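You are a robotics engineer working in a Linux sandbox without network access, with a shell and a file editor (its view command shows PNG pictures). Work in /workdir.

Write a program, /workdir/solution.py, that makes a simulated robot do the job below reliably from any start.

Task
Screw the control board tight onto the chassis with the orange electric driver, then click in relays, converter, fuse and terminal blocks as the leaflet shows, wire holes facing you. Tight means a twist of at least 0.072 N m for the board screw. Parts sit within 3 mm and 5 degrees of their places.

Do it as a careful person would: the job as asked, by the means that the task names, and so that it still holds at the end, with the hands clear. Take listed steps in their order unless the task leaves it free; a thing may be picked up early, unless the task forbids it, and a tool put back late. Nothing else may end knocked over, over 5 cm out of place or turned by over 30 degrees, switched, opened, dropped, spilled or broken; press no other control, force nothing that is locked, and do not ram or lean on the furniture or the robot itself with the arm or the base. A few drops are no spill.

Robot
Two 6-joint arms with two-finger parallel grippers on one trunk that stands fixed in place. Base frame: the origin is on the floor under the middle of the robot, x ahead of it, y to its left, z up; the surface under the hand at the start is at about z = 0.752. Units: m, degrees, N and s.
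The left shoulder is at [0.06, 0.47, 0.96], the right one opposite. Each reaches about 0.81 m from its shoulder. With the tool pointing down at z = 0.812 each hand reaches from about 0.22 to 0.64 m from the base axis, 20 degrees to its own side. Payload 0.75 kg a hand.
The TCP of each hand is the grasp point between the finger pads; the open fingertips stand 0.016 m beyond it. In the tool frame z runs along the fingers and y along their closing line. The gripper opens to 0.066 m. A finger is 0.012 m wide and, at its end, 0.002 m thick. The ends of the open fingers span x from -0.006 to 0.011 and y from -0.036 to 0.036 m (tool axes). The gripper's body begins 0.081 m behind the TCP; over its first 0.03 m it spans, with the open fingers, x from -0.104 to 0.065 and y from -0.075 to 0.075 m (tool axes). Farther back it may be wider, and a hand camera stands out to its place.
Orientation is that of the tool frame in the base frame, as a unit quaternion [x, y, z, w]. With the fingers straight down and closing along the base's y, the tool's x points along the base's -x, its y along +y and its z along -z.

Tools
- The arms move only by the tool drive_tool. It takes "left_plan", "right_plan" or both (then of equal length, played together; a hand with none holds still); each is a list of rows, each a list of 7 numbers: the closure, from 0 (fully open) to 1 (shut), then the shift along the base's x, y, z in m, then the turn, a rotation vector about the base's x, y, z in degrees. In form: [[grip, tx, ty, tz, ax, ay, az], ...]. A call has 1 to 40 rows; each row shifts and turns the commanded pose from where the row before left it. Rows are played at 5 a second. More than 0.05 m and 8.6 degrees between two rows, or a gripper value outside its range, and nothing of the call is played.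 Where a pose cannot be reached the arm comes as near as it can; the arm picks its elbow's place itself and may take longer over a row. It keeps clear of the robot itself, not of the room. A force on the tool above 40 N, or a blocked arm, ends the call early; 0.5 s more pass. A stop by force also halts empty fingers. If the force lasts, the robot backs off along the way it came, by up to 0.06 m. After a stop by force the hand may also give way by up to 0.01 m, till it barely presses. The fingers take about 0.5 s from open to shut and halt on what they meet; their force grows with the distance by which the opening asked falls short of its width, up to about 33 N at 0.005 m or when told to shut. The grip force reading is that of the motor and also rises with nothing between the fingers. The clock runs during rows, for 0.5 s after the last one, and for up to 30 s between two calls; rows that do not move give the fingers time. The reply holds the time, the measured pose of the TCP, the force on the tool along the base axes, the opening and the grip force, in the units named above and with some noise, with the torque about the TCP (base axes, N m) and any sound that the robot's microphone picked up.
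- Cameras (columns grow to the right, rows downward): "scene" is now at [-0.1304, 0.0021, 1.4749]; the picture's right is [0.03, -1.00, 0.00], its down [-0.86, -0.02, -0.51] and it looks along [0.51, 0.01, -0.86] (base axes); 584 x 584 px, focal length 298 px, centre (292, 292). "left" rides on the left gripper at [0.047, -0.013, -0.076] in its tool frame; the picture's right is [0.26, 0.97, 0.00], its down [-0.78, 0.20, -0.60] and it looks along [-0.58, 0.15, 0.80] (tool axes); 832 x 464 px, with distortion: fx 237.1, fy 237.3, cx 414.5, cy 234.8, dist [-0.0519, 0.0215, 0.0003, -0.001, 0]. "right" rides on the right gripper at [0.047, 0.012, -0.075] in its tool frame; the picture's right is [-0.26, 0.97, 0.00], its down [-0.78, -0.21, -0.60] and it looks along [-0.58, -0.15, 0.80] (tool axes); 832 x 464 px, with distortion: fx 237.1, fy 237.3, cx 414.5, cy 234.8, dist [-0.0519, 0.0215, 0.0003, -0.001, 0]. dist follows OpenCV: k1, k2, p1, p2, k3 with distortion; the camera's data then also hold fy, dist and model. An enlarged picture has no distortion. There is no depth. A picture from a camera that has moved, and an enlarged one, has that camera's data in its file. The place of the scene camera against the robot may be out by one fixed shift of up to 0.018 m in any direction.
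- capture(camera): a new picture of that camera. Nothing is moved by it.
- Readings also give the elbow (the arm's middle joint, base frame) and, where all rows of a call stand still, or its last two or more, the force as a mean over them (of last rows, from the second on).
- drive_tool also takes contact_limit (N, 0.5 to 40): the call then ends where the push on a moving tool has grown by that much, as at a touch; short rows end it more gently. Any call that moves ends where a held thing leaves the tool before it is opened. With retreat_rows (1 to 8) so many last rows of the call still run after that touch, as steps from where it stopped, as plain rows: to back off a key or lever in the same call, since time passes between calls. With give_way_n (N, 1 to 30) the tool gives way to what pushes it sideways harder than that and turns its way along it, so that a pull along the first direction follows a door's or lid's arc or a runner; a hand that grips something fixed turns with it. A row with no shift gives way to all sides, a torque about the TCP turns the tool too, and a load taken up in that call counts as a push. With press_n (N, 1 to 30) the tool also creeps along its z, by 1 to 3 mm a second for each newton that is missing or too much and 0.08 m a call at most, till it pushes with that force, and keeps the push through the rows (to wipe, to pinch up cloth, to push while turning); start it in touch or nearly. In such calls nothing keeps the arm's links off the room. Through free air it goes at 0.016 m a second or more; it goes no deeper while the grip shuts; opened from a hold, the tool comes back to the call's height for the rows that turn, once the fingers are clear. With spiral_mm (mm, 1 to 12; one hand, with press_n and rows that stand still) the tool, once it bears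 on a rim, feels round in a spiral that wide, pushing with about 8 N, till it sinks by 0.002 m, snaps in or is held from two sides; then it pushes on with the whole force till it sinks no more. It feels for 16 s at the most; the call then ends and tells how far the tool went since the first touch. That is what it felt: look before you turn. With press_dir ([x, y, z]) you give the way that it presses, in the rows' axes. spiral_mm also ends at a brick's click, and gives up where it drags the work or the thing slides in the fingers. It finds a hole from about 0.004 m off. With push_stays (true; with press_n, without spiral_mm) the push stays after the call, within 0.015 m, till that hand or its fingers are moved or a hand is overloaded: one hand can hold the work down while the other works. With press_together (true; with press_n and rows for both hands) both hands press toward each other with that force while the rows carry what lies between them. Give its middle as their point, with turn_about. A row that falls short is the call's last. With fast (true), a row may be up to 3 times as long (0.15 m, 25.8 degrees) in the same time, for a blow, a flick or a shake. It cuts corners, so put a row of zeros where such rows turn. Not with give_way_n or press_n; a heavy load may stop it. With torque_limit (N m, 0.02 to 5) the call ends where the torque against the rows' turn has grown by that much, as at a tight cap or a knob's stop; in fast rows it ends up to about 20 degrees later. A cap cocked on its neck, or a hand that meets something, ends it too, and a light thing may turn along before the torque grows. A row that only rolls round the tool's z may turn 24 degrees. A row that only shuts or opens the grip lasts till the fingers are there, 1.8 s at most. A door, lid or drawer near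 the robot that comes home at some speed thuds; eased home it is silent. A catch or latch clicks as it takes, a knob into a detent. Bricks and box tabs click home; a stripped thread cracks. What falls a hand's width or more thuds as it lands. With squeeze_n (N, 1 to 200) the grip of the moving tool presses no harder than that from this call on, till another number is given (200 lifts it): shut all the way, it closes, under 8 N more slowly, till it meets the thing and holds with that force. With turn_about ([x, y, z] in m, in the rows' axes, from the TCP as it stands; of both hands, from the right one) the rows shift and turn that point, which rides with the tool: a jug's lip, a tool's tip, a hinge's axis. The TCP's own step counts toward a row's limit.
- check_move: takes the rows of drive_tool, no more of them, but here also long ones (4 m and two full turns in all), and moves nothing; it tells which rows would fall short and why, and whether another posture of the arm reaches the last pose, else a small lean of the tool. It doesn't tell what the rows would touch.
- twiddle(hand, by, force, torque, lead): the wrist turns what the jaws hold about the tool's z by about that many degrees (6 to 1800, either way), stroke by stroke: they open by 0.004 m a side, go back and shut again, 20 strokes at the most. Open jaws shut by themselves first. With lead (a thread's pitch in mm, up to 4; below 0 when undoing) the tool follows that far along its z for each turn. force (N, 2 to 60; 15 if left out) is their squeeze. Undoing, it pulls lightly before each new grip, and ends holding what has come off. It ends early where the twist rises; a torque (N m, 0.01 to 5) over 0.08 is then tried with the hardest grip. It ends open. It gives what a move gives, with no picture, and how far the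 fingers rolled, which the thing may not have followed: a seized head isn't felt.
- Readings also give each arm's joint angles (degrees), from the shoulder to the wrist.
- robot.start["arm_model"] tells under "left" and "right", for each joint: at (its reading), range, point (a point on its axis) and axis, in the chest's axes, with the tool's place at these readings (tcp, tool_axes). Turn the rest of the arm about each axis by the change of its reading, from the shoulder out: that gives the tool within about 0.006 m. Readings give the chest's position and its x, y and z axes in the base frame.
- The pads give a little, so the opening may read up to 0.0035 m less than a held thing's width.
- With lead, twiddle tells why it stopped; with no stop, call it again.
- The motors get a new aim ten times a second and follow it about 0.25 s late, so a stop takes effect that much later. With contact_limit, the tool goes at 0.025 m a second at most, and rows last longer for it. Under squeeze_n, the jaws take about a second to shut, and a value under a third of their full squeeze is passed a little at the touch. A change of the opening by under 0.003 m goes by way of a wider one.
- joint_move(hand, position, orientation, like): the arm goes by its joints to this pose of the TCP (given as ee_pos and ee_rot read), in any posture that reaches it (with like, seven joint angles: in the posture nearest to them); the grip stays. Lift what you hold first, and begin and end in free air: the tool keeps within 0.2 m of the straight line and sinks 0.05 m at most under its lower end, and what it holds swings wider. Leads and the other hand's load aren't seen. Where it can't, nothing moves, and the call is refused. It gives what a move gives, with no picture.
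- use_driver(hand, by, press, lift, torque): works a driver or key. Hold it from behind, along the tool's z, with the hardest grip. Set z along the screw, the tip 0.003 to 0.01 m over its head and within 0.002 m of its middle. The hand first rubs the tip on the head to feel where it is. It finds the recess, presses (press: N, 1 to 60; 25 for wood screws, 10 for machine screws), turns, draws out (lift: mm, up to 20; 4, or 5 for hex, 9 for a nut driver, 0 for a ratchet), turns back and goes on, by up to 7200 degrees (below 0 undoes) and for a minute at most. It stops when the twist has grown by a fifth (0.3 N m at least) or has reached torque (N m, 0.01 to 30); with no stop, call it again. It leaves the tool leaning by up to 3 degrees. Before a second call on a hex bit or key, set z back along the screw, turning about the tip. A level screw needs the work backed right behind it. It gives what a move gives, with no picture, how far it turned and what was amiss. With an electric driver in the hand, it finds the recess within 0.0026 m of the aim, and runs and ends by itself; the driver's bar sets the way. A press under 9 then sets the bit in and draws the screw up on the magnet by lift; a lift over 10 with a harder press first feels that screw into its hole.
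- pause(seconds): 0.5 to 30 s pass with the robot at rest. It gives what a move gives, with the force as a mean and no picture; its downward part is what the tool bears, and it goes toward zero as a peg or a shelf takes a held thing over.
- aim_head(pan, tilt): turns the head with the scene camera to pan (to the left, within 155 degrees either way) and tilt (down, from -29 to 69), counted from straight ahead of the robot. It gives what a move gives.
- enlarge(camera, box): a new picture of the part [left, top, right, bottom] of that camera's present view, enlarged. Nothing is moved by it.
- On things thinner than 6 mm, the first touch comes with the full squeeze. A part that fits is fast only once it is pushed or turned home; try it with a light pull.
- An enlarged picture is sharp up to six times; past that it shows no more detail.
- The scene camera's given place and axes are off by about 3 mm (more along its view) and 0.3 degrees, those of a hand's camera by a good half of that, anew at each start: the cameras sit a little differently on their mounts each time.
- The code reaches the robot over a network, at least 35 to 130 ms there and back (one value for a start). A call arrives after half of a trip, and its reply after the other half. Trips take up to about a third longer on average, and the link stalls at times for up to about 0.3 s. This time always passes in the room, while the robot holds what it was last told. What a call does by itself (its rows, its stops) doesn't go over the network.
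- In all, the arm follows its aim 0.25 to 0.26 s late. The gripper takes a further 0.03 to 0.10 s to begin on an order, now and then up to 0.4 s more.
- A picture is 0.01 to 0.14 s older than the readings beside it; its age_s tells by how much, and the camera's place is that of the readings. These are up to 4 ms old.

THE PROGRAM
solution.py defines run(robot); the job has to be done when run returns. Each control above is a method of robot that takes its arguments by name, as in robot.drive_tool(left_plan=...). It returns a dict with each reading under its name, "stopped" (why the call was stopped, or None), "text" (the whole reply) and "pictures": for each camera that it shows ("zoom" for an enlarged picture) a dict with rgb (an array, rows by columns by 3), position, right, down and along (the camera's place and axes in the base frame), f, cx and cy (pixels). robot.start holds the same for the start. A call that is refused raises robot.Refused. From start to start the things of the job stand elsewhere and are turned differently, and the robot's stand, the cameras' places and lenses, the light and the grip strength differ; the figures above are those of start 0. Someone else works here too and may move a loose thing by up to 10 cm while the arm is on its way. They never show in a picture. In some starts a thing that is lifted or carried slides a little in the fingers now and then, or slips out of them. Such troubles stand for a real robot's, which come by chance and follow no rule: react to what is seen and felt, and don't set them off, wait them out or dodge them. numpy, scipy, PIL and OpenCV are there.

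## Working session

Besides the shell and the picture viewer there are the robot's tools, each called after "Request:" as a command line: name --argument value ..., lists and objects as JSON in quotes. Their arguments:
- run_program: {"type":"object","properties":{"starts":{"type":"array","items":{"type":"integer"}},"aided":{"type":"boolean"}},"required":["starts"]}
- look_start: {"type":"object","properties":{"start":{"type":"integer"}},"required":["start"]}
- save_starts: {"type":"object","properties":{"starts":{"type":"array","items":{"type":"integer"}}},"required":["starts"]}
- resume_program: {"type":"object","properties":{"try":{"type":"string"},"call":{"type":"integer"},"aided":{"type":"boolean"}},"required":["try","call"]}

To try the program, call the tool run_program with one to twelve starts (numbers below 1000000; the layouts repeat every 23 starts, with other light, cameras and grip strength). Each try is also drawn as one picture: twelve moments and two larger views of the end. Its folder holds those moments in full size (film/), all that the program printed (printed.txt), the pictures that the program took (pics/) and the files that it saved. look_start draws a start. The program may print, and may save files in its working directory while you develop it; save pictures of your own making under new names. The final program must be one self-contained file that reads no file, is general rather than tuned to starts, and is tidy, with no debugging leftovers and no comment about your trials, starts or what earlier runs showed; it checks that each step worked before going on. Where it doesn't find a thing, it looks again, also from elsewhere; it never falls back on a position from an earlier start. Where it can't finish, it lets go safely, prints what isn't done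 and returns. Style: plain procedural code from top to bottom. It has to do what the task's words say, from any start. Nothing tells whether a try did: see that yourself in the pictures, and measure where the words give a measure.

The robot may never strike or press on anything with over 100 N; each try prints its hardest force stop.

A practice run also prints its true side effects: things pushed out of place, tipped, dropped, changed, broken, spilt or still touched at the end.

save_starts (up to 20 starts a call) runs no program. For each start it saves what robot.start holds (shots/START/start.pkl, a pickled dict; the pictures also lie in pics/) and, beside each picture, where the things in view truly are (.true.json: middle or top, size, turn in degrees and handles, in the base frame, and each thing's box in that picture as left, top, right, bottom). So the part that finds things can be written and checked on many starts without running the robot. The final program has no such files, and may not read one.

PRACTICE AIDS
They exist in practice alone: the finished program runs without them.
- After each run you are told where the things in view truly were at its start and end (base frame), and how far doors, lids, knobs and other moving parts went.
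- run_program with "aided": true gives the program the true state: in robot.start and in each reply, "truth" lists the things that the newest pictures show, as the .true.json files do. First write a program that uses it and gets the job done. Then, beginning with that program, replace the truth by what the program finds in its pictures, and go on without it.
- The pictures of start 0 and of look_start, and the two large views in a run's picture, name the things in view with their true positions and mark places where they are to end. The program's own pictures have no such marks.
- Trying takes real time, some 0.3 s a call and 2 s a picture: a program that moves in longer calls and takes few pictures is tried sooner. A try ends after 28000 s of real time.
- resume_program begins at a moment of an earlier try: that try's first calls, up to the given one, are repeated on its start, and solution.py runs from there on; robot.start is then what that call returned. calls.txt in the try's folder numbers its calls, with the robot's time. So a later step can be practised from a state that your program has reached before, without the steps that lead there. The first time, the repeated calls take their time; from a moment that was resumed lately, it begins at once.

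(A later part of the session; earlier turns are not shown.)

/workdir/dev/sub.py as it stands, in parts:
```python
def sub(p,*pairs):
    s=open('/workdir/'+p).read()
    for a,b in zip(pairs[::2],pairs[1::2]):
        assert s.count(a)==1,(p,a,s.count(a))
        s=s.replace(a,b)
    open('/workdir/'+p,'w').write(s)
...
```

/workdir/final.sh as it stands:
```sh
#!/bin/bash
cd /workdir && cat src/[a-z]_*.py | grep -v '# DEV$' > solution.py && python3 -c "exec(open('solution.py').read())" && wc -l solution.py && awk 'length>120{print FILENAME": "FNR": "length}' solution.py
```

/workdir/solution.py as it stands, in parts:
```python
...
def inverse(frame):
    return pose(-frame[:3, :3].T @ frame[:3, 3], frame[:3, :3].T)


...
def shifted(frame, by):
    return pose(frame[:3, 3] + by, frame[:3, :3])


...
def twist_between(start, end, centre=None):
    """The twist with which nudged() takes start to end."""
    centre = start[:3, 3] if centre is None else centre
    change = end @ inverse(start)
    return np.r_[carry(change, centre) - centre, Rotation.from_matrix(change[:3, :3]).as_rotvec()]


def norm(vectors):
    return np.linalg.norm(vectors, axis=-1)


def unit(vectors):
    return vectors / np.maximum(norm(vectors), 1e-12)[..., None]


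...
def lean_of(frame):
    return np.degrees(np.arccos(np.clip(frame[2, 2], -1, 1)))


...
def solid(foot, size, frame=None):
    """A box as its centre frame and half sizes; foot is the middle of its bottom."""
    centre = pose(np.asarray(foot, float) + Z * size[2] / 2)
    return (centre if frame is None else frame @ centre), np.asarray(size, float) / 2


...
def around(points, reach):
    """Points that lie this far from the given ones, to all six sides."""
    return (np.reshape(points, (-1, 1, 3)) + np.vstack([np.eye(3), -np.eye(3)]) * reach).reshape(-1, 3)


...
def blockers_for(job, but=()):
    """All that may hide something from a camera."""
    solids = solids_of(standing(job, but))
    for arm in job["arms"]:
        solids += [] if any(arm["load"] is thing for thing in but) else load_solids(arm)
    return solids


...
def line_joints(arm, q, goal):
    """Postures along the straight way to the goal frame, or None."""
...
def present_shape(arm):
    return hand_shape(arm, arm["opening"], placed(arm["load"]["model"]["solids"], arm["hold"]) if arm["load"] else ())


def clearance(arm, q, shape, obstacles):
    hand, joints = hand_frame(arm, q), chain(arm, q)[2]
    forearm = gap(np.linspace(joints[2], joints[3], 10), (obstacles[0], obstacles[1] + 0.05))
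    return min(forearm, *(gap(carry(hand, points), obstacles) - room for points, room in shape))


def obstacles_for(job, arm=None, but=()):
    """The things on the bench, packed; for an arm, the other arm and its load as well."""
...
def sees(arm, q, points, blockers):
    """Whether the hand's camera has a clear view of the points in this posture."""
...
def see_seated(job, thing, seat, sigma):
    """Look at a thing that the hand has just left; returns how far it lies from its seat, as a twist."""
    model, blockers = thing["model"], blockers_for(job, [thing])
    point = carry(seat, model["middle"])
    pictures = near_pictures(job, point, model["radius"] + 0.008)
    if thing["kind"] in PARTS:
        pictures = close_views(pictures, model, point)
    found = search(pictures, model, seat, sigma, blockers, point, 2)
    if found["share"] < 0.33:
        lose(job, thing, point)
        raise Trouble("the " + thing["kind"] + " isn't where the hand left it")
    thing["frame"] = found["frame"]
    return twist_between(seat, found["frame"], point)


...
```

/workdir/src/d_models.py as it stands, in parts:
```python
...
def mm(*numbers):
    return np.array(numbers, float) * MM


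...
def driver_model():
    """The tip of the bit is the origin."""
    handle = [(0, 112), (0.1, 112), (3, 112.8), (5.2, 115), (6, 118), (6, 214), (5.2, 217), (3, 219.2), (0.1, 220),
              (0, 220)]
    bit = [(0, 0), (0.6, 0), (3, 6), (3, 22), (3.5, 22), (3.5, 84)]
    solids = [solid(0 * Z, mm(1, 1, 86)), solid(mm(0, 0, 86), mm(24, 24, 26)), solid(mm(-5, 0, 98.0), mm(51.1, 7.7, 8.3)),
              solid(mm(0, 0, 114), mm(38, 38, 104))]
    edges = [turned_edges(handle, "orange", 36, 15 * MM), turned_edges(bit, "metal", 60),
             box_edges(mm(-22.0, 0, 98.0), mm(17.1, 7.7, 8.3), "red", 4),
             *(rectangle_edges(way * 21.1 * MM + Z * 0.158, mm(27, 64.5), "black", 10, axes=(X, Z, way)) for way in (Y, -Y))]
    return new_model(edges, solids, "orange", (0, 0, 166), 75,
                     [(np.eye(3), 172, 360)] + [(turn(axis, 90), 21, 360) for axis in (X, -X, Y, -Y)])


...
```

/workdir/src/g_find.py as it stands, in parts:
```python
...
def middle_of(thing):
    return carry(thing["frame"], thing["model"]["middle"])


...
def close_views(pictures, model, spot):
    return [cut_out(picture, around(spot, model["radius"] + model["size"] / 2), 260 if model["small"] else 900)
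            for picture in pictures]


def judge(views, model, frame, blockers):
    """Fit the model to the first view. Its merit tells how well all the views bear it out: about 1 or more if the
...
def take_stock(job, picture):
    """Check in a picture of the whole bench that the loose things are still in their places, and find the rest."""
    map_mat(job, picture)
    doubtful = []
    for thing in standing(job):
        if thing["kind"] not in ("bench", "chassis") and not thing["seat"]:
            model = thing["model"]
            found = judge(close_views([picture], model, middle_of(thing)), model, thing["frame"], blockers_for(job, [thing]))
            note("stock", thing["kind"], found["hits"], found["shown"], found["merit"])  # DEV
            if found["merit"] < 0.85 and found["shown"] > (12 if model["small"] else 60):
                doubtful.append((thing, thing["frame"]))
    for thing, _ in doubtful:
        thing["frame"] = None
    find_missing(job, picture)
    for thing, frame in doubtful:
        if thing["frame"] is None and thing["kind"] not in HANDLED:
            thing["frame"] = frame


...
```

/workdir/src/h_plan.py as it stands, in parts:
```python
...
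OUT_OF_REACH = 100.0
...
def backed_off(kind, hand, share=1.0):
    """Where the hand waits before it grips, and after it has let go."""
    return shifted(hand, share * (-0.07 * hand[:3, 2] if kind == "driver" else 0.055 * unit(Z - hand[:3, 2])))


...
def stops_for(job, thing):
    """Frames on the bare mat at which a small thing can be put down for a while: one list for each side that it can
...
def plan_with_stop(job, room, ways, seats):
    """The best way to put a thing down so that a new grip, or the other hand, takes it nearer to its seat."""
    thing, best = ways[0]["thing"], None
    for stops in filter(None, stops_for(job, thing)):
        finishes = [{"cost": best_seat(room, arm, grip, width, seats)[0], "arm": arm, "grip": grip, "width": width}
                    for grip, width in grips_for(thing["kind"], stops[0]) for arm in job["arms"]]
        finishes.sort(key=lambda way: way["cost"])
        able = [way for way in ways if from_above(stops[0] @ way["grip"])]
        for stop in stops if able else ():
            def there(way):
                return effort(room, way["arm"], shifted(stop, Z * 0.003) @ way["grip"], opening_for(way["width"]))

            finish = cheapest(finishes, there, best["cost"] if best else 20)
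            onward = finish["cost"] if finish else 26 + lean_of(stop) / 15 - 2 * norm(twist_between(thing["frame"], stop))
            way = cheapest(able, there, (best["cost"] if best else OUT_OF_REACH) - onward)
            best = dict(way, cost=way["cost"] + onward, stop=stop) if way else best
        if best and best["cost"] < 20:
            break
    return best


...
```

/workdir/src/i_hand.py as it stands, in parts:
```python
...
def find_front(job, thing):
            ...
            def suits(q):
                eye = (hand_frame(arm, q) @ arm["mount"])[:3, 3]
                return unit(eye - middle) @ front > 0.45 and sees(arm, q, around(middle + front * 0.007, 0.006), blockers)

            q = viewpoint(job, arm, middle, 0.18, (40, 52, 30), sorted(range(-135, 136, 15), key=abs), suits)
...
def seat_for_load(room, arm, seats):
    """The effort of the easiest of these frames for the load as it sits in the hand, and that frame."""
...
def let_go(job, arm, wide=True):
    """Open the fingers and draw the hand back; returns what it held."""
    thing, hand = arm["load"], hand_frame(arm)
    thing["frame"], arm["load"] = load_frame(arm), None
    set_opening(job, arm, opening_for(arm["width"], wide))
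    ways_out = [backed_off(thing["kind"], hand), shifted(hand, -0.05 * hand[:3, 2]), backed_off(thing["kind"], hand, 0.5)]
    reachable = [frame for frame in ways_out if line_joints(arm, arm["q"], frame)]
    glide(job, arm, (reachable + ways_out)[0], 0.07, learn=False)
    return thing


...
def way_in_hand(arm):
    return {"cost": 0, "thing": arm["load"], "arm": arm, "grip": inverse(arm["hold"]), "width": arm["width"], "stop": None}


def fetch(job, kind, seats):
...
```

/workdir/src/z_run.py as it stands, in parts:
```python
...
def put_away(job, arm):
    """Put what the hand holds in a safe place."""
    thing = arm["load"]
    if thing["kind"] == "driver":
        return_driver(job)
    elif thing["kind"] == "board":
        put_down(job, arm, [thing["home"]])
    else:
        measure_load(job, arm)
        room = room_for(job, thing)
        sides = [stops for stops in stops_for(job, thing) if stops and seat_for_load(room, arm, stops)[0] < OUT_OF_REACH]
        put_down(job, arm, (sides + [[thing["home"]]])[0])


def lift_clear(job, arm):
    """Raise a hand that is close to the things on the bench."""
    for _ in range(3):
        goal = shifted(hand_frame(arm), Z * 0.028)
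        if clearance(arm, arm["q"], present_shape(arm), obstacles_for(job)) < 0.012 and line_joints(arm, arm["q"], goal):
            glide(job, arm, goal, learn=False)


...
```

```bash
cd /workdir && python3 - <<'E'
import sys
sys.path.insert(0,'dev')
from sub import *
sub('src/d_models.py','''    solids = [solid(0 * Z, mm(1, 1, 86)), solid(mm(0, 0, 86), mm(24, 24, 26)), solid(mm(-5, 0, 98.0), mm(51.1, 7.7, 8.3)),
              solid(mm(0, 0, 114), mm(38, 38, 104))]''','''    solids = [solid(0 * Z, mm(1, 1, 86)), solid(mm(0, 0, 86), mm(24, 24, 26)),
              solid(mm(-5, 0, 98.0), mm(51.1, 7.7, 8.3)), solid(mm(0, 0, 114), mm(38, 38, 104))]''',
'''"black", 10, axes=(X, Z, way)) for way in (Y, -Y))]''','''"black", 10, axes=(X, Z, way))
               for way in (Y, -Y))]''')
sub('src/g_find.py','''            model = thing["model"]
            found = judge(close_views([picture], model, middle_of(thing)), model, thing["frame"], blockers_for(job, [thing]))
''','''            model, blockers = thing["model"], blockers_for(job, [thing])
            found = judge(close_views([picture], model, middle_of(thing)), model, thing["frame"], blockers)
''')
sub('src/h_plan.py','''            onward = finish["cost"] if finish else 26 + lean_of(stop) / 15 - 2 * norm(twist_between(thing["frame"], stop))
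''','''            change = norm(twist_between(thing["frame"], stop))
            onward = finish["cost"] if finish else 26 + lean_of(stop) / 15 - 2 * change
''')
sub('src/i_hand.py','''                return unit(eye - middle) @ front > 0.45 and sees(arm, q, around(middle + front * 0.007, 0.006), blockers)
''','''                face = around(middle + front * 0.007, 0.006)
                return unit(eye - middle) @ front > 0.45 and sees(arm, q, face, blockers)
''','''    ways_out = [backed_off(thing["kind"], hand), shifted(hand, -0.05 * hand[:3, 2]), backed_off(thing["kind"], hand, 0.5)]
''','''    ways_out = [backed_off(thing["kind"], hand), shifted(hand, -0.05 * hand[:3, 2]),
                backed_off(thing["kind"], hand, 0.5)]
''','''    return {"cost": 0, "thing": arm["load"], "arm": arm, "grip": inverse(arm["hold"]), "width": arm["width"], "stop": None}
''','''    return {"cost": 0, "thing": arm["load"], "arm": arm, "grip": inverse(arm["hold"]), "width": arm["width"],
            "stop": None}
''')
sub('src/z_run.py','''        sides = [stops for stops in stops_for(job, thing) if stops and seat_for_load(room, arm, stops)[0] < OUT_OF_REACH]
''','''        sides = [stops for stops in stops_for(job, thing)
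                 if stops and seat_for_load(room, arm, stops)[0] < OUT_OF_REACH]
''','''        if clearance(arm, arm["q"], present_shape(arm), obstacles_for(job)) < 0.012 and line_joints(arm, arm["q"], goal):
''','''        close = clearance(arm, arm["q"], present_shape(arm), obstacles_for(job)) < 0.012
        if close and line_joints(arm, arm["q"], goal):
''')
E
./final.sh; grep -n "note(\|sketch\|DEV\|open(" solution.py
```

```text
2622 solution.py
```

Request:
run_program --starts '[128,129,130,131,132,133,134,135,136,137,138,139]'

```text
start 128: the program ran to its end; ended at 892 s after 650 calls; force stops 0; side effects: none; picture: runs/034_start128/film.png
truly, at the start (base frame, m): control board middle [0.366, 0.452, 0.775], turned -89.0 degrees; board screw middle [0.403, -0.325, 0.754], turned -98.0 degrees; board screw middle [0.26, -0.236, 0.75], turned -155.0 degrees; board screw middle [0.316, -0.058, 0.75], turned 85.0 degrees; blue relay middle [0.555, 0.611, 0.757], turned 140.0 degrees; yellow relay middle [0.554, 0.454, 0.761], turned 160.0 degrees; yellow relay middle [0.567, 0.401, 0.761], turned 172.0 degrees; blue relay middle [0.484, 0.59, 0.757], turned 26.0 degrees; white converter middle [0.552, 0.338, 0.753], turned 99.0 degrees; red fuse carrier middle [0.658, 0.456, 0.753], turned 102.0 degrees; grey terminal block middle [0.321, -0.272, 0.751], turned -141.0 degrees; green terminal block middle [0.493, -0.183, 0.751], turned -129.0 degrees; orange terminal block middle [0.487, -0.355, 0.751], turned 156.0 degrees; electric cross screwdriver middle [0.574, -0.187, 0.899], turned -90.0 degrees; control chassis middle [0.43, 0.1, 0.765], turned -90.0 degrees; way bar (green end pushed in: it drives in; red: o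 middle [0.569, -0.187, 0.848], slid to 0.005 (shut -0.005, open 0.005)
truly, at the end (base frame, m): control board middle [0.43, 0.1, 0.785], turned -90.0 degrees; blue relay middle [0.478, 0.156, 0.792], turned 90.0 degrees; yellow relay middle [0.478, 0.081, 0.792], turned 90.0 degrees; yellow relay middle [0.478, 0.119, 0.792], turned 90.0 degrees; blue relay middle [0.478, 0.044, 0.792], turned -91.0 degrees; white converter middle [0.428, 0.158, 0.784], turned 90.0 degrees; red fuse carrier middle [0.428, 0.045, 0.787], turned 90.0 degrees; grey terminal block middle [0.373, 0.094, 0.786], turned -90.0 degrees; green terminal block middle [0.373, 0.148, 0.786], turned -90.0 degrees; orange terminal block middle [0.373, 0.048, 0.786], turned -90.0 degrees; board rest middle [0.366, 0.452, 0.75], turned -89.0 degrees
truly, parts that move: way bar (green end pushed in: it drives in; red: o slides from -5 (shut) to 5 (open) mm: 5 at the start, 5 to 5 on the way, 5 at the end; electric cross screwdriver shaft turns from 0 (shut) to 360 (open) degrees: -0 at the start, -10761 to -0 on the way, -10761 at the end
The screw at (-63, -100) is tight: it twists back with 0.19 N m.
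The screw at (63, -100) is tight: it twists back with 0.37 N m.
The screw at (-63, 100) is tight: it twists back with 0.24 N m.
The screw at (63, 100) is tight: it twists back with 0.49 N m.
The control unit is put together.

start 129: the program ran to its end; ended at 909 s after 714 calls; force stops 0; side effects: none; picture: runs/034_start129/film.png
truly, at the start (base frame, m): control board middle [0.341, 0.277, 0.775], turned -91.0 degrees; board screw middle [0.263, -0.146, 0.75], turned 38.0 degrees; board screw middle [0.397, -0.524, 0.75], turned 39.0 degrees; board screw middle [0.533, -0.21, 0.75], turned -176.0 degrees; board screw middle [0.419, -0.33, 0.754], turned 74.0 degrees; blue relay middle [0.625, 0.145, 0.757], turned 41.0 degrees; yellow relay middle [0.573, -0.057, 0.757], turned -77.0 degrees; yellow relay middle [0.745, 0.287, 0.757], turned 156.0 degrees; blue relay middle [0.554, 0.29, 0.761], turned 126.0 degrees; white converter middle [0.469, 0.456, 0.749], turned -46.0 degrees; red fuse carrier middle [0.462, 0.122, 0.753], turned 77.0 degrees; grey terminal block middle [0.36, -0.37, 0.751], turned 0.0 degrees; green terminal block middle [0.572, -0.168, 0.751], turned -68.0 degrees; orange terminal block middle [0.345, -0.222, 0.751], turned -115.0 degrees; control chassis middle [0.43, -0.05, 0.765], turned -90.0 degrees; electric cross screwdriver middle [0.574, -0.338, 0.899], turned -90.0 degrees
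truly, at the end (base frame, m): control board middle [0.43, -0.05, 0.785], turned -90.0 degrees; board screw middle [0.493, -0.15, 0.766], turned -136.0 degrees; board screw middle [0.367, 0.05, 0.766], turned 14.0 degrees; blue relay middle [0.478, 0.006, 0.792], turned 90.0 degrees; yellow relay middle [0.478, -0.031, 0.792], turned -91.0 degrees; yellow relay middle [0.478, -0.069, 0.792], turned 90.0 degrees; blue relay middle [0.478, -0.106, 0.792], turned 90.0 degrees; white converter middle [0.428, 0.008, 0.784], turned -90.0 degrees; red fuse carrier middle [0.428, -0.105, 0.787], turned 90.0 degrees; grey terminal block middle [0.373, -0.056, 0.786], turned -90.0 degrees; green terminal block middle [0.373, -0.002, 0.786], turned -90.0 degrees; orange terminal block middle [0.373, -0.102, 0.786], turned -90.0 degrees; cross screwdriver middle [0.575, -0.424, 0.841], turned -90.0 degrees
truly, parts that move: way bar (green end pushed in: it drives in; red: o slides from -5 (shut) to 5 (open) mm: 5 at the start, 5 to 5 on the way, 5 at the end; electric cross screwdriver shaft turns from 0 (shut) to 360 (open) degrees: -0 at the start, -14339.8 to 0.2 on the way, -14339.8 at the end
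The screw at (-63, -100) is tight: it twists back with 0.38 N m.
The screw at (63, -100) is tight: it twists back with 0.22 N m.
The screw at (-63, 100) is tight: it twists back with 0.28 N m.
The screw at (63, 100) is tight: it twists back with 0.34 N m.
The control unit is put together.

start 130: the program ran to its end; ended at 1024 s after 749 calls; force stops 0; side effects: none; picture: runs/034_start130/film.png
truly, at the start (base frame, m): control board middle [0.388, 0.331, 0.775], turned -100.0 degrees; board screw middle [0.359, -0.476, 0.75], turned -147.0 degrees; board screw middle [0.447, -0.268, 0.754], turned 106.0 degrees; board screw middle [0.397, -0.291, 0.75], turned -26.0 degrees; board screw middle [0.543, -0.387, 0.75], turned 71.0 degrees; blue relay middle [0.504, 0.502, 0.757], turned -56.0 degrees; yellow relay middle [0.552, 0.23, 0.761], turned -90.0 degrees; yellow relay middle [0.684, 0.338, 0.757], turned -33.0 degrees; blue relay middle [0.605, 0.385, 0.761], turned -167.0 degrees; white converter middle [0.739, 0.387, 0.749], turned 175.0 degrees; red fuse carrier middle [0.619, 0.008, 0.753], turned -127.0 degrees; grey terminal block middle [0.34, -0.135, 0.751], turned 154.0 degrees; green terminal block middle [0.337, -0.381, 0.751], turned -48.0 degrees; orange terminal block middle [0.401, -0.221, 0.751], turned -94.0 degrees; control chassis middle [0.48, 0.0, 0.765], turned -90.0 degrees; electric cross screwdriver middle [0.624, -0.287, 0.899], turned -90.0 degrees
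truly, at the end (base frame, m): control board middle [0.48, 0.0, 0.785], turned -90.0 degrees; board screw middle [0.543, -0.1, 0.766], turned 29.0 degrees; board screw middle [0.417, 0.1, 0.766], turned -144.0 degrees; board screw middle [0.417, -0.1, 0.766], turned 56.0 degrees; blue relay middle [0.528, -0.056, 0.792], turned -90.0 degrees; yellow relay middle [0.528, 0.019, 0.792], turned -90.0 degrees; yellow relay middle [0.528, -0.019, 0.792], turned -90.0 degrees; blue relay middle [0.528, 0.056, 0.792], turned -90.0 degrees; white converter middle [0.478, 0.058, 0.784], turned 90.0 degrees; red fuse carrier middle [0.478, -0.055, 0.787], turned 90.0 degrees; grey terminal block middle [0.423, -0.006, 0.786], turned -90.0 degrees; green terminal block middle [0.423, 0.048, 0.786], turned -90.0 degrees; orange terminal block middle [0.423, -0.052, 0.786], turned -90.0 degrees
truly, parts that move: way bar (green end pushed in: it drives in; red: o slides from -5 (shut) to 5 (open) mm: 5 at the start, 5 to 5 on the way, 5 at the end; electric cross screwdriver shaft turns from 0 (shut) to 360 (open) degrees: -0 at the start, -18165.6 to -0 on the way, -18165.6 at the end
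The screw at (-63, -100) is tight: it twists back with 0.2 N m.
The screw at (63, -100) is tight: it twists back with 0.49 N m.
The screw at (-63, 100) is tight: it twists back with 0.23 N m.
The screw at (63, 100) is tight: it twists back with 0.36 N m.
The control unit is put together.

start 131: the program ran to its end; ended at 1087 s after 765 calls; force stops 0; side effects: none; picture: runs/034_start131/film.png
truly, at the start (base frame, m): control board middle [0.389, 0.288, 0.775], turned -81.0 degrees; board screw middle [0.445, -0.286, 0.754], turned -20.0 degrees; board screw middle [0.318, -0.195, 0.75], turned -44.0 degrees; board screw middle [0.304, -0.084, 0.75], turned -172.0 degrees; blue relay middle [0.424, 0.461, 0.757], turned 113.0 degrees; yellow relay middle [0.612, 0.125, 0.757], turned -172.0 degrees; yellow relay middle [0.708, 0.395, 0.757], turned 157.0 degrees; blue relay middle [0.708, 0.255, 0.757], turned 122.0 degrees; white converter middle [0.568, 0.354, 0.753], turned 142.0 degrees; red fuse carrier middle [0.612, -0.037, 0.753], turned 91.0 degrees; grey terminal block middle [0.42, -0.171, 0.751], turned 32.0 degrees; green terminal block middle [0.543, -0.311, 0.751], turned 169.0 degrees; orange terminal block middle [0.317, -0.369, 0.751], turned -138.0 degrees; control chassis middle [0.48, 0.0, 0.765], turned -90.0 degrees; relay tray middle [0.577, 0.31, 0.744], turned -89.0 degrees; electric cross screwdriver middle [0.624, -0.288, 0.899], turned -90.0 degrees
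truly, at the end (base frame, m): control board middle [0.48, 0.0, 0.785], turned -90.0 degrees; blue relay middle [0.528, 0.056, 0.792], turned -90.0 degrees; yellow relay middle [0.527, -0.019, 0.792], turned -90.0 degrees; yellow relay middle [0.528, 0.019, 0.792], turned 90.0 degrees; blue relay middle [0.528, -0.056, 0.792], turned 90.0 degrees; white converter middle [0.477, 0.058, 0.784], turned 90.0 degrees; red fuse carrier middle [0.478, -0.055, 0.787], turned 90.0 degrees; grey terminal block middle [0.423, -0.006, 0.786], turned -90.0 degrees; green terminal block middle [0.422, 0.048, 0.786], turned -90.0 degrees; orange terminal block middle [0.423, -0.052, 0.786], turned -90.0 degrees
truly, parts that move: way bar (green end pushed in: it drives in; red: o slides from -5 (shut) to 5 (open) mm: 5 at the start, 5 to 5 on the way, 5 at the end; electric cross screwdriver shaft turns from 0 (shut) to 360 (open) degrees: -0 at the start, -13666.4 to 0.1 on the way, -13666.4 at the end
The screw at (-63, -100) is tight: it twists back with 0.39 N m.
The screw at (63, -100) is tight: it twists back with 0.44 N m.
The screw at (-63, 100) is tight: it twists back with 0.25 N m.
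The screw at (63, 100) is tight: it twists back with 0.39 N m.
The control unit is put together.

start 132: the program ran to its end; ended at 1116 s after 809 calls; force stops 0; side effects: none; picture: runs/034_start132/film.png
truly, at the start (base frame, m): control board middle [0.401, 0.355, 0.775], turned -75.0 degrees; board screw middle [0.356, -0.368, 0.75], turned -115.0 degrees; board screw middle [0.541, -0.235, 0.75], turned 124.0 degrees; blue relay middle [0.631, 0.078, 0.757], turned 20.0 degrees; yellow relay middle [0.602, 0.299, 0.761], turned 173.0 degrees; yellow relay middle [0.459, 0.557, 0.757], turned -83.0 degrees; blue relay middle [0.612, 0.55, 0.757], turned 130.0 degrees; white converter middle [0.58, 0.386, 0.753], turned 98.0 degrees; red fuse carrier middle [0.637, 0.18, 0.753], turned -104.0 degrees; grey terminal block middle [0.633, 0.031, 0.751], turned 113.0 degrees; green terminal block middle [0.548, -0.329, 0.751], turned -142.0 degrees; orange terminal block middle [0.315, -0.309, 0.751], turned 104.0 degrees; electric cross screwdriver middle [0.624, -0.238, 0.899], turned -90.0 degrees; terminal tray middle [0.456, -0.279, 0.744], turned -93.0 degrees; control chassis middle [0.48, 0.05, 0.765], turned -90.0 degrees; way bar (green end pushed in: it drives in; red: o middle [0.619, -0.238, 0.848], slid to 0.005 (shut -0.005, open 0.005)
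truly, at the end (base frame, m): control board middle [0.479, 0.049, 0.785], turned -90.0 degrees; board screw middle [0.417, -0.05, 0.766], turned 150.0 degrees; blue relay middle [0.527, -0.007, 0.792], turned 89.0 degrees; yellow relay middle [0.527, 0.068, 0.792], turned 90.0 degrees; yellow relay middle [0.527, 0.03, 0.792], turned -90.0 degrees; blue relay middle [0.527, 0.105, 0.792], turned 90.0 degrees; white converter middle [0.477, 0.107, 0.784], turned 90.0 degrees; red fuse carrier middle [0.477, -0.006, 0.788], turned -91.0 degrees; grey terminal block middle [0.422, 0.043, 0.786], turned -90.0 degrees; green terminal block middle [0.422, 0.097, 0.786], turned -91.0 degrees; orange terminal block middle [0.422, -0.003, 0.786], turned -90.0 degrees
truly, parts that move: way bar (green end pushed in: it drives in; red: o slides from -5 (shut) to 5 (open) mm: 5 at the start, 5 to 5 on the way, 5 at the end; electric cross screwdriver shaft turns from 0 (shut) to 360 (open) degrees: -0 at the start, -15052.6 to -0 on the way, -15052.6 at the end
The screw at (-63, -100) is tight: it twists back with 0.34 N m.
The screw at (63, -100) is tight: it twists back with 0.19 N m.
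The screw at (-63, 100) is tight: it twists back with 0.27 N m.
The screw at (63, 100) is tight: it twists back with 0.32 N m.
The control unit is put together.

start 133: the program ran to its end; ended at 938 s after 683 calls; force stops 0; side effects: none; picture: runs/034_start133/film.png
truly, at the start (base frame, m): control board middle [0.356, 0.31, 0.775], turned -78.0 degrees; board screw middle [0.539, -0.178, 0.75], turned 35.0 degrees; board screw middle [0.48, -0.265, 0.75], turned 180.0 degrees; board screw middle [0.299, -0.399, 0.75], turned -24.0 degrees; blue relay middle [0.273, 0.139, 0.757], turned 0.0 degrees; yellow relay middle [0.566, 0.247, 0.761], turned 24.0 degrees; yellow relay middle [0.594, 0.503, 0.757], turned 14.0 degrees; blue relay middle [0.707, 0.292, 0.757], turned -68.0 degrees; white converter middle [0.582, 0.093, 0.749], turned -163.0 degrees; red fuse carrier middle [0.609, -0.008, 0.753], turned -74.0 degrees; grey terminal block middle [0.498, -0.33, 0.751], turned -60.0 degrees; green terminal block middle [0.573, -0.104, 0.751], turned 68.0 degrees; orange terminal block middle [0.503, -0.408, 0.751], turned 66.0 degrees; control chassis middle [0.43, 0.0, 0.765], turned -90.0 degrees; electric cross screwdriver middle [0.574, -0.287, 0.899], turned -90.0 degrees; way bar (green end pushed in: it drives in; red: o middle [0.569, -0.287, 0.848], slid to 0.005 (shut -0.005, open 0.005)
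truly, at the end (base frame, m): control board middle [0.43, 0.0, 0.785], turned -90.0 degrees; board screw middle [0.367, 0.101, 0.766], turned -25.0 degrees; board screw middle [0.493, 0.101, 0.766], turned 27.0 degrees; board screw middle [0.367, -0.099, 0.766], turned -86.0 degrees; blue relay middle [0.478, 0.057, 0.792], turned 90.0 degrees; yellow relay middle [0.478, -0.018, 0.792], turned -90.0 degrees; yellow relay middle [0.478, 0.019, 0.792], turned -89.0 degrees; blue relay middle [0.478, -0.055, 0.792], turned -91.0 degrees; white converter middle [0.428, 0.058, 0.784], turned -90.0 degrees; red fuse carrier middle [0.428, -0.055, 0.787], turned -90.0 degrees; grey terminal block middle [0.373, -0.006, 0.786], turned -90.0 degrees; green terminal block middle [0.373, 0.048, 0.786], turned -90.0 degrees; orange terminal block middle [0.373, -0.052, 0.786], turned -89.0 degrees
truly, parts that move: way bar (green end pushed in: it drives in; red: o slides from -5 (shut) to 5 (open) mm: 5 at the start, 5 to 5 on the way, 5 at the end; electric cross screwdriver shaft turns from 0 (shut) to 360 (open) degrees: -0 at the start, -12795.3 to -0 on the way, -12795.3 at the end
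The screw at (-63, -100) is tight: it twists back with 0.2 N m.
The screw at (63, -100) is tight: it twists back with 1.39 N m.
The screw at (-63, 100) is tight: it twists back with 0.45 N m.
The screw at (63, 100) is tight: it twists back with 0.36 N m.
The control unit is put together.

start 134: the program ran to its end; ended at 908 s after 683 calls; force stops 0; side effects: none; picture: runs/034_start134/film.png
truly, at the start (base frame, m): control board middle [0.413, 0.45, 0.775], turned -87.0 degrees; board screw middle [0.354, -0.049, 0.75], turned -52.0 degrees; board screw middle [0.355, -0.016, 0.75], turned -103.0 degrees; board screw middle [0.421, -0.109, 0.75], turned 180.0 degrees; board screw middle [0.571, -0.068, 0.75], turned 171.0 degrees; blue relay middle [0.523, 0.645, 0.757], turned -32.0 degrees; yellow relay middle [0.736, 0.394, 0.757], turned -145.0 degrees; yellow relay middle [0.605, 0.417, 0.761], turned -121.0 degrees; blue relay middle [0.559, 0.511, 0.761], turned -47.0 degrees; white converter middle [0.642, 0.196, 0.749], turned 131.0 degrees; red fuse carrier middle [0.339, 0.17, 0.753], turned -140.0 degrees; grey terminal block middle [0.358, -0.276, 0.751], turned -72.0 degrees; green terminal block middle [0.48, -0.387, 0.751], turned 179.0 degrees; orange terminal block middle [0.546, -0.337, 0.751], turned 41.0 degrees; electric cross screwdriver middle [0.624, -0.187, 0.899], turned -90.0 degrees; terminal tray middle [0.459, -0.263, 0.744], turned -90.0 degrees
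truly, at the end (base frame, m): control board middle [0.48, 0.1, 0.785], turned -90.0 degrees; board screw middle [0.416, 0.2, 0.766], turned -179.0 degrees; board screw middle [0.542, 0.2, 0.766], turned 88.0 degrees; board screw middle [0.543, 0.0, 0.766], turned 90.0 degrees; board screw middle [0.417, 0.0, 0.766], turned 82.0 degrees; blue relay middle [0.528, 0.156, 0.792], turned -90.0 degrees; yellow relay middle [0.528, 0.081, 0.792], turned 90.0 degrees; yellow relay middle [0.528, 0.119, 0.792], turned 90.0 degrees; blue relay middle [0.528, 0.044, 0.792], turned -91.0 degrees; white converter middle [0.478, 0.158, 0.784], turned 90.0 degrees; red fuse carrier middle [0.478, 0.045, 0.787], turned 90.0 degrees; grey terminal block middle [0.423, 0.094, 0.786], turned -90.0 degrees; green terminal block middle [0.423, 0.148, 0.786], turned -90.0 degrees; orange terminal block middle [0.423, 0.048, 0.786], turned -90.0 degrees; board rest middle [0.413, 0.45, 0.75], turned -87.0 degrees
truly, parts that move: way bar (green end pushed in: it drives in; red: o slides from -5 (shut) to 5 (open) mm: 5 at the start, 5 to 5 on the way, 5 at the end; electric cross screwdriver shaft turns from 0 (shut) to 360 (open) degrees: -0 at the start, -11907.7 to -0 on the way, -11907.7 at the end
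The screw at (-63, -100) is tight: it twists back with 0.21 N m.
The screw at (63, -100) is tight: it twists back with 0.19 N m.
The screw at (-63, 100) is tight: it twists back with 0.34 N m.
The screw at (63, 100) is tight: it twists back with 0.36 N m.
The control unit is put together.

start 135: the program ran to its end; ended at 988 s after 717 calls; force stops 0; side effects: none; picture: runs/034_start135/film.png
truly, at the start (base frame, m): control board middle [0.421, 0.313, 0.775], turned -91.0 degrees; board screw middle [0.605, -0.184, 0.75], turned 127.0 degrees; board screw middle [0.395, -0.387, 0.75], turned 137.0 degrees; board screw middle [0.298, -0.28, 0.75], turned 43.0 degrees; board screw middle [0.527, -0.282, 0.75], turned 41.0 degrees; blue relay middle [0.604, 0.402, 0.761], turned 92.0 degrees; yellow relay middle [0.614, 0.22, 0.761], turned -138.0 degrees; yellow relay middle [0.597, 0.534, 0.757], turned 5.0 degrees; blue relay middle [0.754, 0.329, 0.757], turned 103.0 degrees; white converter middle [0.681, 0.448, 0.749], turned 61.0 degrees; red fuse carrier middle [0.574, 0.173, 0.753], turned -43.0 degrees; grey terminal block middle [0.351, -0.116, 0.751], turned -123.0 degrees; green terminal block middle [0.396, -0.313, 0.751], turned 176.0 degrees; orange terminal block middle [0.364, -0.163, 0.751], turned 155.0 degrees; control chassis middle [0.48, 0.0, 0.765], turned -90.0 degrees; electric cross screwdriver middle [0.624, -0.288, 0.899], turned -90.0 degrees
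truly, at the end (base frame, m): control board middle [0.48, 0.0, 0.785], turned -90.0 degrees; board screw middle [0.417, -0.1, 0.766], turned 86.0 degrees; board screw middle [0.543, -0.1, 0.766], turned -103.0 degrees; blue relay middle [0.528, 0.056, 0.792], turned 90.0 degrees; yellow relay middle [0.528, 0.02, 0.792], turned 90.0 degrees; yellow relay middle [0.528, -0.019, 0.792], turned -91.0 degrees; blue relay middle [0.529, -0.056, 0.792], turned 90.0 degrees; white converter middle [0.478, 0.058, 0.784], turned 90.0 degrees; red fuse carrier middle [0.478, -0.055, 0.787], turned -89.0 degrees; grey terminal block middle [0.423, -0.006, 0.786], turned -90.0 degrees; green terminal block middle [0.423, 0.048, 0.786], turned -90.0 degrees; orange terminal block middle [0.423, -0.052, 0.786], turned -90.0 degrees
truly, parts that move: way bar (green end pushed in: it drives in; red: o slides from -5 (shut) to 5 (open) mm: 5 at the start, 5 to 5 on the way, 5 at the end; electric cross screwdriver shaft turns from 0 (shut) to 360 (open) degrees: -0 at the start, -12211.8 to -0 on the way, -12211.8 at the end
The screw at (-63, -100) is tight: it twists back with 0.31 N m.
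The screw at (63, -100) is tight: it twists back with 0.45 N m.
The screw at (-63, 100) is tight: it twists back with 0.32 N m.
The screw at (63, 100) is tight: it twists back with 0.36 N m.
While trying to click in the blue relay at (48.3, -56.3): the left arm doesn't get to where it is sent
The control unit is put together.

start 136: the program ran to its end; ended at 966 s after 755 calls; force stops 0; side effects: none; picture: runs/034_start136/film.png
truly, at the start (base frame, m): control board middle [0.347, 0.181, 0.775], turned -92.0 degrees; board screw middle [0.556, -0.222, 0.75], turned 173.0 degrees; board screw middle [0.287, -0.614, 0.75], turned -37.0 degrees; board screw middle [0.29, -0.283, 0.75], turned -136.0 degrees; board screw middle [0.483, -0.327, 0.75], turned -36.0 degrees; blue relay middle [0.56, -0.045, 0.757], turned 179.0 degrees; yellow relay middle [0.616, -0.146, 0.757], turned -172.0 degrees; yellow relay middle [0.588, 0.307, 0.757], turned -172.0 degrees; blue relay middle [0.633, 0.08, 0.757], turned 7.0 degrees; white converter middle [0.499, 0.2, 0.753], turned -34.0 degrees; red fuse carrier middle [0.292, -0.017, 0.753], turned 6.0 degrees; grey terminal block middle [0.274, -0.511, 0.751], turned -12.0 degrees; green terminal block middle [0.61, -0.248, 0.751], turned -33.0 degrees; orange terminal block middle [0.341, -0.538, 0.751], turned 129.0 degrees; control chassis middle [0.43, -0.15, 0.765], turned -90.0 degrees; relay tray middle [0.513, 0.142, 0.744], turned -94.0 degrees
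truly, at the end (base frame, m): control board middle [0.43, -0.15, 0.785], turned -90.0 degrees; board screw middle [0.493, -0.25, 0.766], turned -93.0 degrees; blue relay middle [0.478, -0.094, 0.792], turned -90.0 degrees; yellow relay middle [0.478, -0.131, 0.792], turned -90.0 degrees; yellow relay middle [0.478, -0.169, 0.792], turned 90.0 degrees; blue relay middle [0.478, -0.206, 0.792], turned -89.0 degrees; white converter middle [0.428, -0.092, 0.784], turned -90.0 degrees; red fuse carrier middle [0.428, -0.205, 0.787], turned 90.0 degrees; grey terminal block middle [0.373, -0.156, 0.786], turned -90.0 degrees; green terminal block middle [0.373, -0.102, 0.786], turned -90.0 degrees; orange terminal block middle [0.373, -0.202, 0.786], turned -90.0 degrees; cross screwdriver middle [0.575, -0.524, 0.841], turned -90.0 degrees; terminal tray middle [0.415, -0.47, 0.744], turned -90.0 degrees; electric cross screwdriver middle [0.576, -0.436, 0.899], turned -76.0 degrees; way bar (green end pushed in: it drives in; red: o middle [0.571, -0.438, 0.849], slid to 0.005 (shut -0.005, open 0.005)
truly, parts that move: way bar (green end pushed in: it drives in; red: o slides from -5 (shut) to 5 (open) mm: 5 at the start, 5 to 5 on the way, 5 at the end; electric cross screwdriver shaft turns from 0 (shut) to 360 (open) degrees: -0 at the start, -19902.1 to -0 on the way, -19902.1 at the end
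The screw at (-63, -100) is tight: it twists back with 0.22 N m.
The screw at (63, -100) is tight: it twists back with 0.2 N m.
The screw at (-63, 100) is tight: it twists back with 0.21 N m.
The screw at (63, 100) is tight: it twists back with 0.4 N m.
While trying to click in the blue relay at (48.3, -56.3): the blue relay has left the left hand
The control unit is put together.

start 137: the program ran to its end; ended at 1065 s after 778 calls; force stops 0; side effects: none; picture: runs/034_start137/film.png
truly, at the start (base frame, m): control board middle [0.418, 0.306, 0.775], turned -93.0 degrees; board screw middle [0.308, -0.248, 0.75], turned -52.0 degrees; board screw middle [0.444, -0.372, 0.754], turned 179.0 degrees; board screw middle [0.482, -0.173, 0.75], turned -24.0 degrees; blue relay middle [0.327, 0.136, 0.757], turned 115.0 degrees; yellow relay middle [0.609, 0.337, 0.761], turned 84.0 degrees; yellow relay middle [0.604, 0.405, 0.761], turned -68.0 degrees; blue relay middle [0.746, 0.247, 0.757], turned -146.0 degrees; white converter middle [0.705, 0.385, 0.749], turned 56.0 degrees; red fuse carrier middle [0.323, -0.008, 0.753], turned 6.0 degrees; grey terminal block middle [0.338, -0.385, 0.751], turned -14.0 degrees; green terminal block middle [0.631, -0.163, 0.751], turned 154.0 degrees; orange terminal block middle [0.475, -0.394, 0.755], turned 4.0 degrees; control chassis middle [0.48, 0.0, 0.765], turned -90.0 degrees; relay tray middle [0.587, 0.308, 0.744], turned -89.0 degrees; electric cross screwdriver middle [0.624, -0.287, 0.899], turned -90.0 degrees
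truly, at the end (base frame, m): control board middle [0.479, 0.0, 0.785], turned -90.0 degrees; board screw middle [0.417, -0.1, 0.766], turned -176.0 degrees; board screw middle [0.417, 0.1, 0.766], turned -153.0 degrees; blue relay middle [0.527, 0.056, 0.792], turned -90.0 degrees; yellow relay middle [0.527, -0.019, 0.792], turned 89.0 degrees; yellow relay middle [0.527, 0.019, 0.792], turned -90.0 degrees; blue relay middle [0.528, -0.056, 0.792], turned -90.0 degrees; white converter middle [0.477, 0.058, 0.784], turned 90.0 degrees; red fuse carrier middle [0.478, -0.055, 0.787], turned -90.0 degrees; grey terminal block middle [0.422, -0.006, 0.786], turned -90.0 degrees; green terminal block middle [0.422, 0.048, 0.786], turned -90.0 degrees; orange terminal block middle [0.423, -0.052, 0.786], turned -90.0 degrees
truly, parts that move: way bar (green end pushed in: it drives in; red: o slides from -5 (shut) to 5 (open) mm: 5 at the start, 5 to 5 on the way, 5 at the end; electric cross screwdriver shaft turns from 0 (shut) to 360 (open) degrees: -0 at the start, -16824.1 to -0 on the way, -16824.1 at the end
The screw at (-63, -100) is tight: it twists back with 0.36 N m.
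The screw at (63, -100) is tight: it twists back with 0.48 N m.
The screw at (-63, 100) is tight: it twists back with 0.32 N m.
The screw at (63, 100) is tight: it twists back with 0.46 N m.
The control unit is put together.

start 138: the program ran to its end; ended at 934 s after 699 calls; force stops 0; side effects: none; picture: runs/034_start138/film.png
truly, at the start (base frame, m): control board middle [0.374, 0.239, 0.775], turned -86.0 degrees; board screw middle [0.487, -0.31, 0.75], turned 18.0 degrees; board screw middle [0.313, -0.168, 0.75], turned 0.0 degrees; board screw middle [0.329, -0.235, 0.75], turned 98.0 degrees; blue relay middle [0.425, 0.432, 0.757], turned 49.0 degrees; yellow relay middle [0.588, 0.327, 0.761], turned -63.0 degrees; yellow relay middle [0.499, 0.501, 0.757], turned -95.0 degrees; blue relay middle [0.273, -0.005, 0.757], turned 63.0 degrees; white converter middle [0.594, 0.108, 0.749], turned 131.0 degrees; red fuse carrier middle [0.702, 0.248, 0.753], turned -32.0 degrees; grey terminal block middle [0.561, -0.081, 0.751], turned -171.0 degrees; green terminal block middle [0.376, -0.221, 0.751], turned 4.0 degrees; orange terminal block middle [0.589, -0.192, 0.751], turned -65.0 degrees; control chassis middle [0.43, -0.05, 0.765], turned -90.0 degrees; electric cross screwdriver middle [0.574, -0.338, 0.899], turned -90.0 degrees; way bar (green end pushed in: it drives in; red: o middle [0.569, -0.338, 0.848], slid to 0.005 (shut -0.005, open 0.005)
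truly, at the end (base frame, m): control board middle [0.43, -0.051, 0.785], turned -90.0 degrees; board screw middle [0.367, 0.05, 0.766], turned -42.0 degrees; board screw middle [0.367, -0.15, 0.766], turned -56.0 degrees; board screw middle [0.493, 0.05, 0.766], turned 7.0 degrees; blue relay middle [0.478, -0.107, 0.792], turned 90.0 degrees; yellow relay middle [0.478, -0.07, 0.792], turned -90.0 degrees; yellow relay middle [0.478, -0.032, 0.792], turned -90.0 degrees; blue relay middle [0.478, 0.005, 0.792], turned 90.0 degrees; white converter middle [0.428, 0.007, 0.784], turned 90.0 degrees; red fuse carrier middle [0.428, -0.106, 0.787], turned -90.0 degrees; grey terminal block middle [0.373, -0.057, 0.786], turned -90.0 degrees; green terminal block middle [0.373, -0.003, 0.786], turned -90.0 degrees; orange terminal block middle [0.373, -0.103, 0.786], turned -89.0 degrees; cross screwdriver middle [0.575, -0.424, 0.841], turned -90.0 degrees
truly, parts that move: way bar (green end pushed in: it drives in; red: o slides from -5 (shut) to 5 (open) mm: 5 at the start, 5 to 5 on the way, 5 at the end; electric cross screwdriver shaft turns from 0 (shut) to 360 (open) degrees: -0 at the start, -12667.6 to -0 on the way, -12667.6 at the end
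The screw at (-63, -100) is tight: it twists back with 0.4 N m.
The screw at (63, -100) is tight: it twists back with 0.37 N m.
The screw at (-63, 100) is tight: it twists back with 0.38 N m.
The screw at (63, 100) is tight: it twists back with 0.33 N m.
The control unit is put together.

start 139: the program ran to its end; ended at 982 s after 733 calls; force stops 0; side effects: none; picture: runs/034_start139/film.png
truly, at the start (base frame, m): control board middle [0.448, 0.295, 0.775], turned -102.0 degrees; board screw middle [0.377, -0.092, 0.75], turned 133.0 degrees; board screw middle [0.458, -0.408, 0.75], turned 139.0 degrees; board screw middle [0.368, 0.063, 0.75], turned 137.0 degrees; board screw middle [0.44, -0.443, 0.75], turned 134.0 degrees; blue relay middle [0.688, 0.117, 0.757], turned 98.0 degrees; yellow relay middle [0.398, 0.012, 0.757], turned -17.0 degrees; yellow relay middle [0.75, 0.306, 0.757], turned -28.0 degrees; blue relay middle [0.614, 0.486, 0.757], turned 141.0 degrees; white converter middle [0.626, 0.346, 0.753], turned 25.0 degrees; red fuse carrier middle [0.535, 0.497, 0.753], turned 112.0 degrees; grey terminal block middle [0.45, -0.237, 0.751], turned -22.0 degrees; green terminal block middle [0.507, -0.213, 0.755], turned -118.0 degrees; orange terminal block middle [0.366, -0.14, 0.751], turned 171.0 degrees; control chassis middle [0.53, 0.0, 0.765], turned -90.0 degrees; relay tray middle [0.635, 0.32, 0.744], turned -90.0 degrees
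truly, at the end (base frame, m): control board middle [0.53, 0.001, 0.785], turned -90.0 degrees; board screw middle [0.593, 0.101, 0.766], turned 61.0 degrees; board screw middle [0.467, 0.101, 0.766], turned 55.0 degrees; blue relay middle [0.577, -0.055, 0.793], turned 90.0 degrees; yellow relay middle [0.578, 0.02, 0.792], turned 89.0 degrees; yellow relay middle [0.578, -0.018, 0.792], turned -89.0 degrees; blue relay middle [0.578, 0.057, 0.792], turned 90.0 degrees; white converter middle [0.528, 0.059, 0.784], turned 90.0 degrees; red fuse carrier middle [0.528, -0.054, 0.787], turned -90.0 degrees; grey terminal block middle [0.473, -0.005, 0.786], turned -91.0 degrees; green terminal block middle [0.473, 0.049, 0.786], turned -90.0 degrees; orange terminal block middle [0.473, -0.051, 0.786], turned -91.0 degrees
truly, parts that move: way bar (green end pushed in: it drives in; red: o slides from -5 (shut) to 5 (open) mm: 5 at the start, 5 to 5 on the way, 5 at the end
The screw at (-63, -100) is tight: it twists back with 0.26 N m.
The screw at (63, -100) is tight: it twists back with 0.36 N m.
The screw at (-63, 100) is tight: it twists back with 0.2 N m.
The screw at (63, 100) is tight: it twists back with 0.22 N m.
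The control unit is put together.
```

```bash
cd /workdir && cp solution.py dev/good_034.py && ls runs | tail -20 && cat runs/034_start133/printed.txt && cat runs/034_start135/printed.txt
```

```text
032_start121
032_start122
032_start123
032_start124
032_start125
032_start126
032_start127
033_start126
034_start128
034_start129
034_start130
034_start131
034_start132
034_start133
034_start134
034_start135
034_start136
034_start137
034_start138
034_start139
The screw at (-63, -100) is tight: it twists back with 0.2 N m.
The screw at (63, -100) is tight: it twists back with 1.39 N m.
The screw at (-63, 100) is tight: it twists back with 0.45 N m.
The screw at (63, 100) is tight: it twists back with 0.36 N m.
The control unit is put together.
The screw at (-63, -100) is tight: it twists back with 0.31 N m.
The screw at (63, -100) is tight: it twists back with 0.45 N m.
The screw at (-63, 100) is tight: it twists back with 0.32 N m.
The screw at (63, 100) is tight: it twists back with 0.36 N m.
While trying to click in the blue relay at (48.3, -56.3): the left arm doesn't get to where it is sent
The control unit is put together.
```

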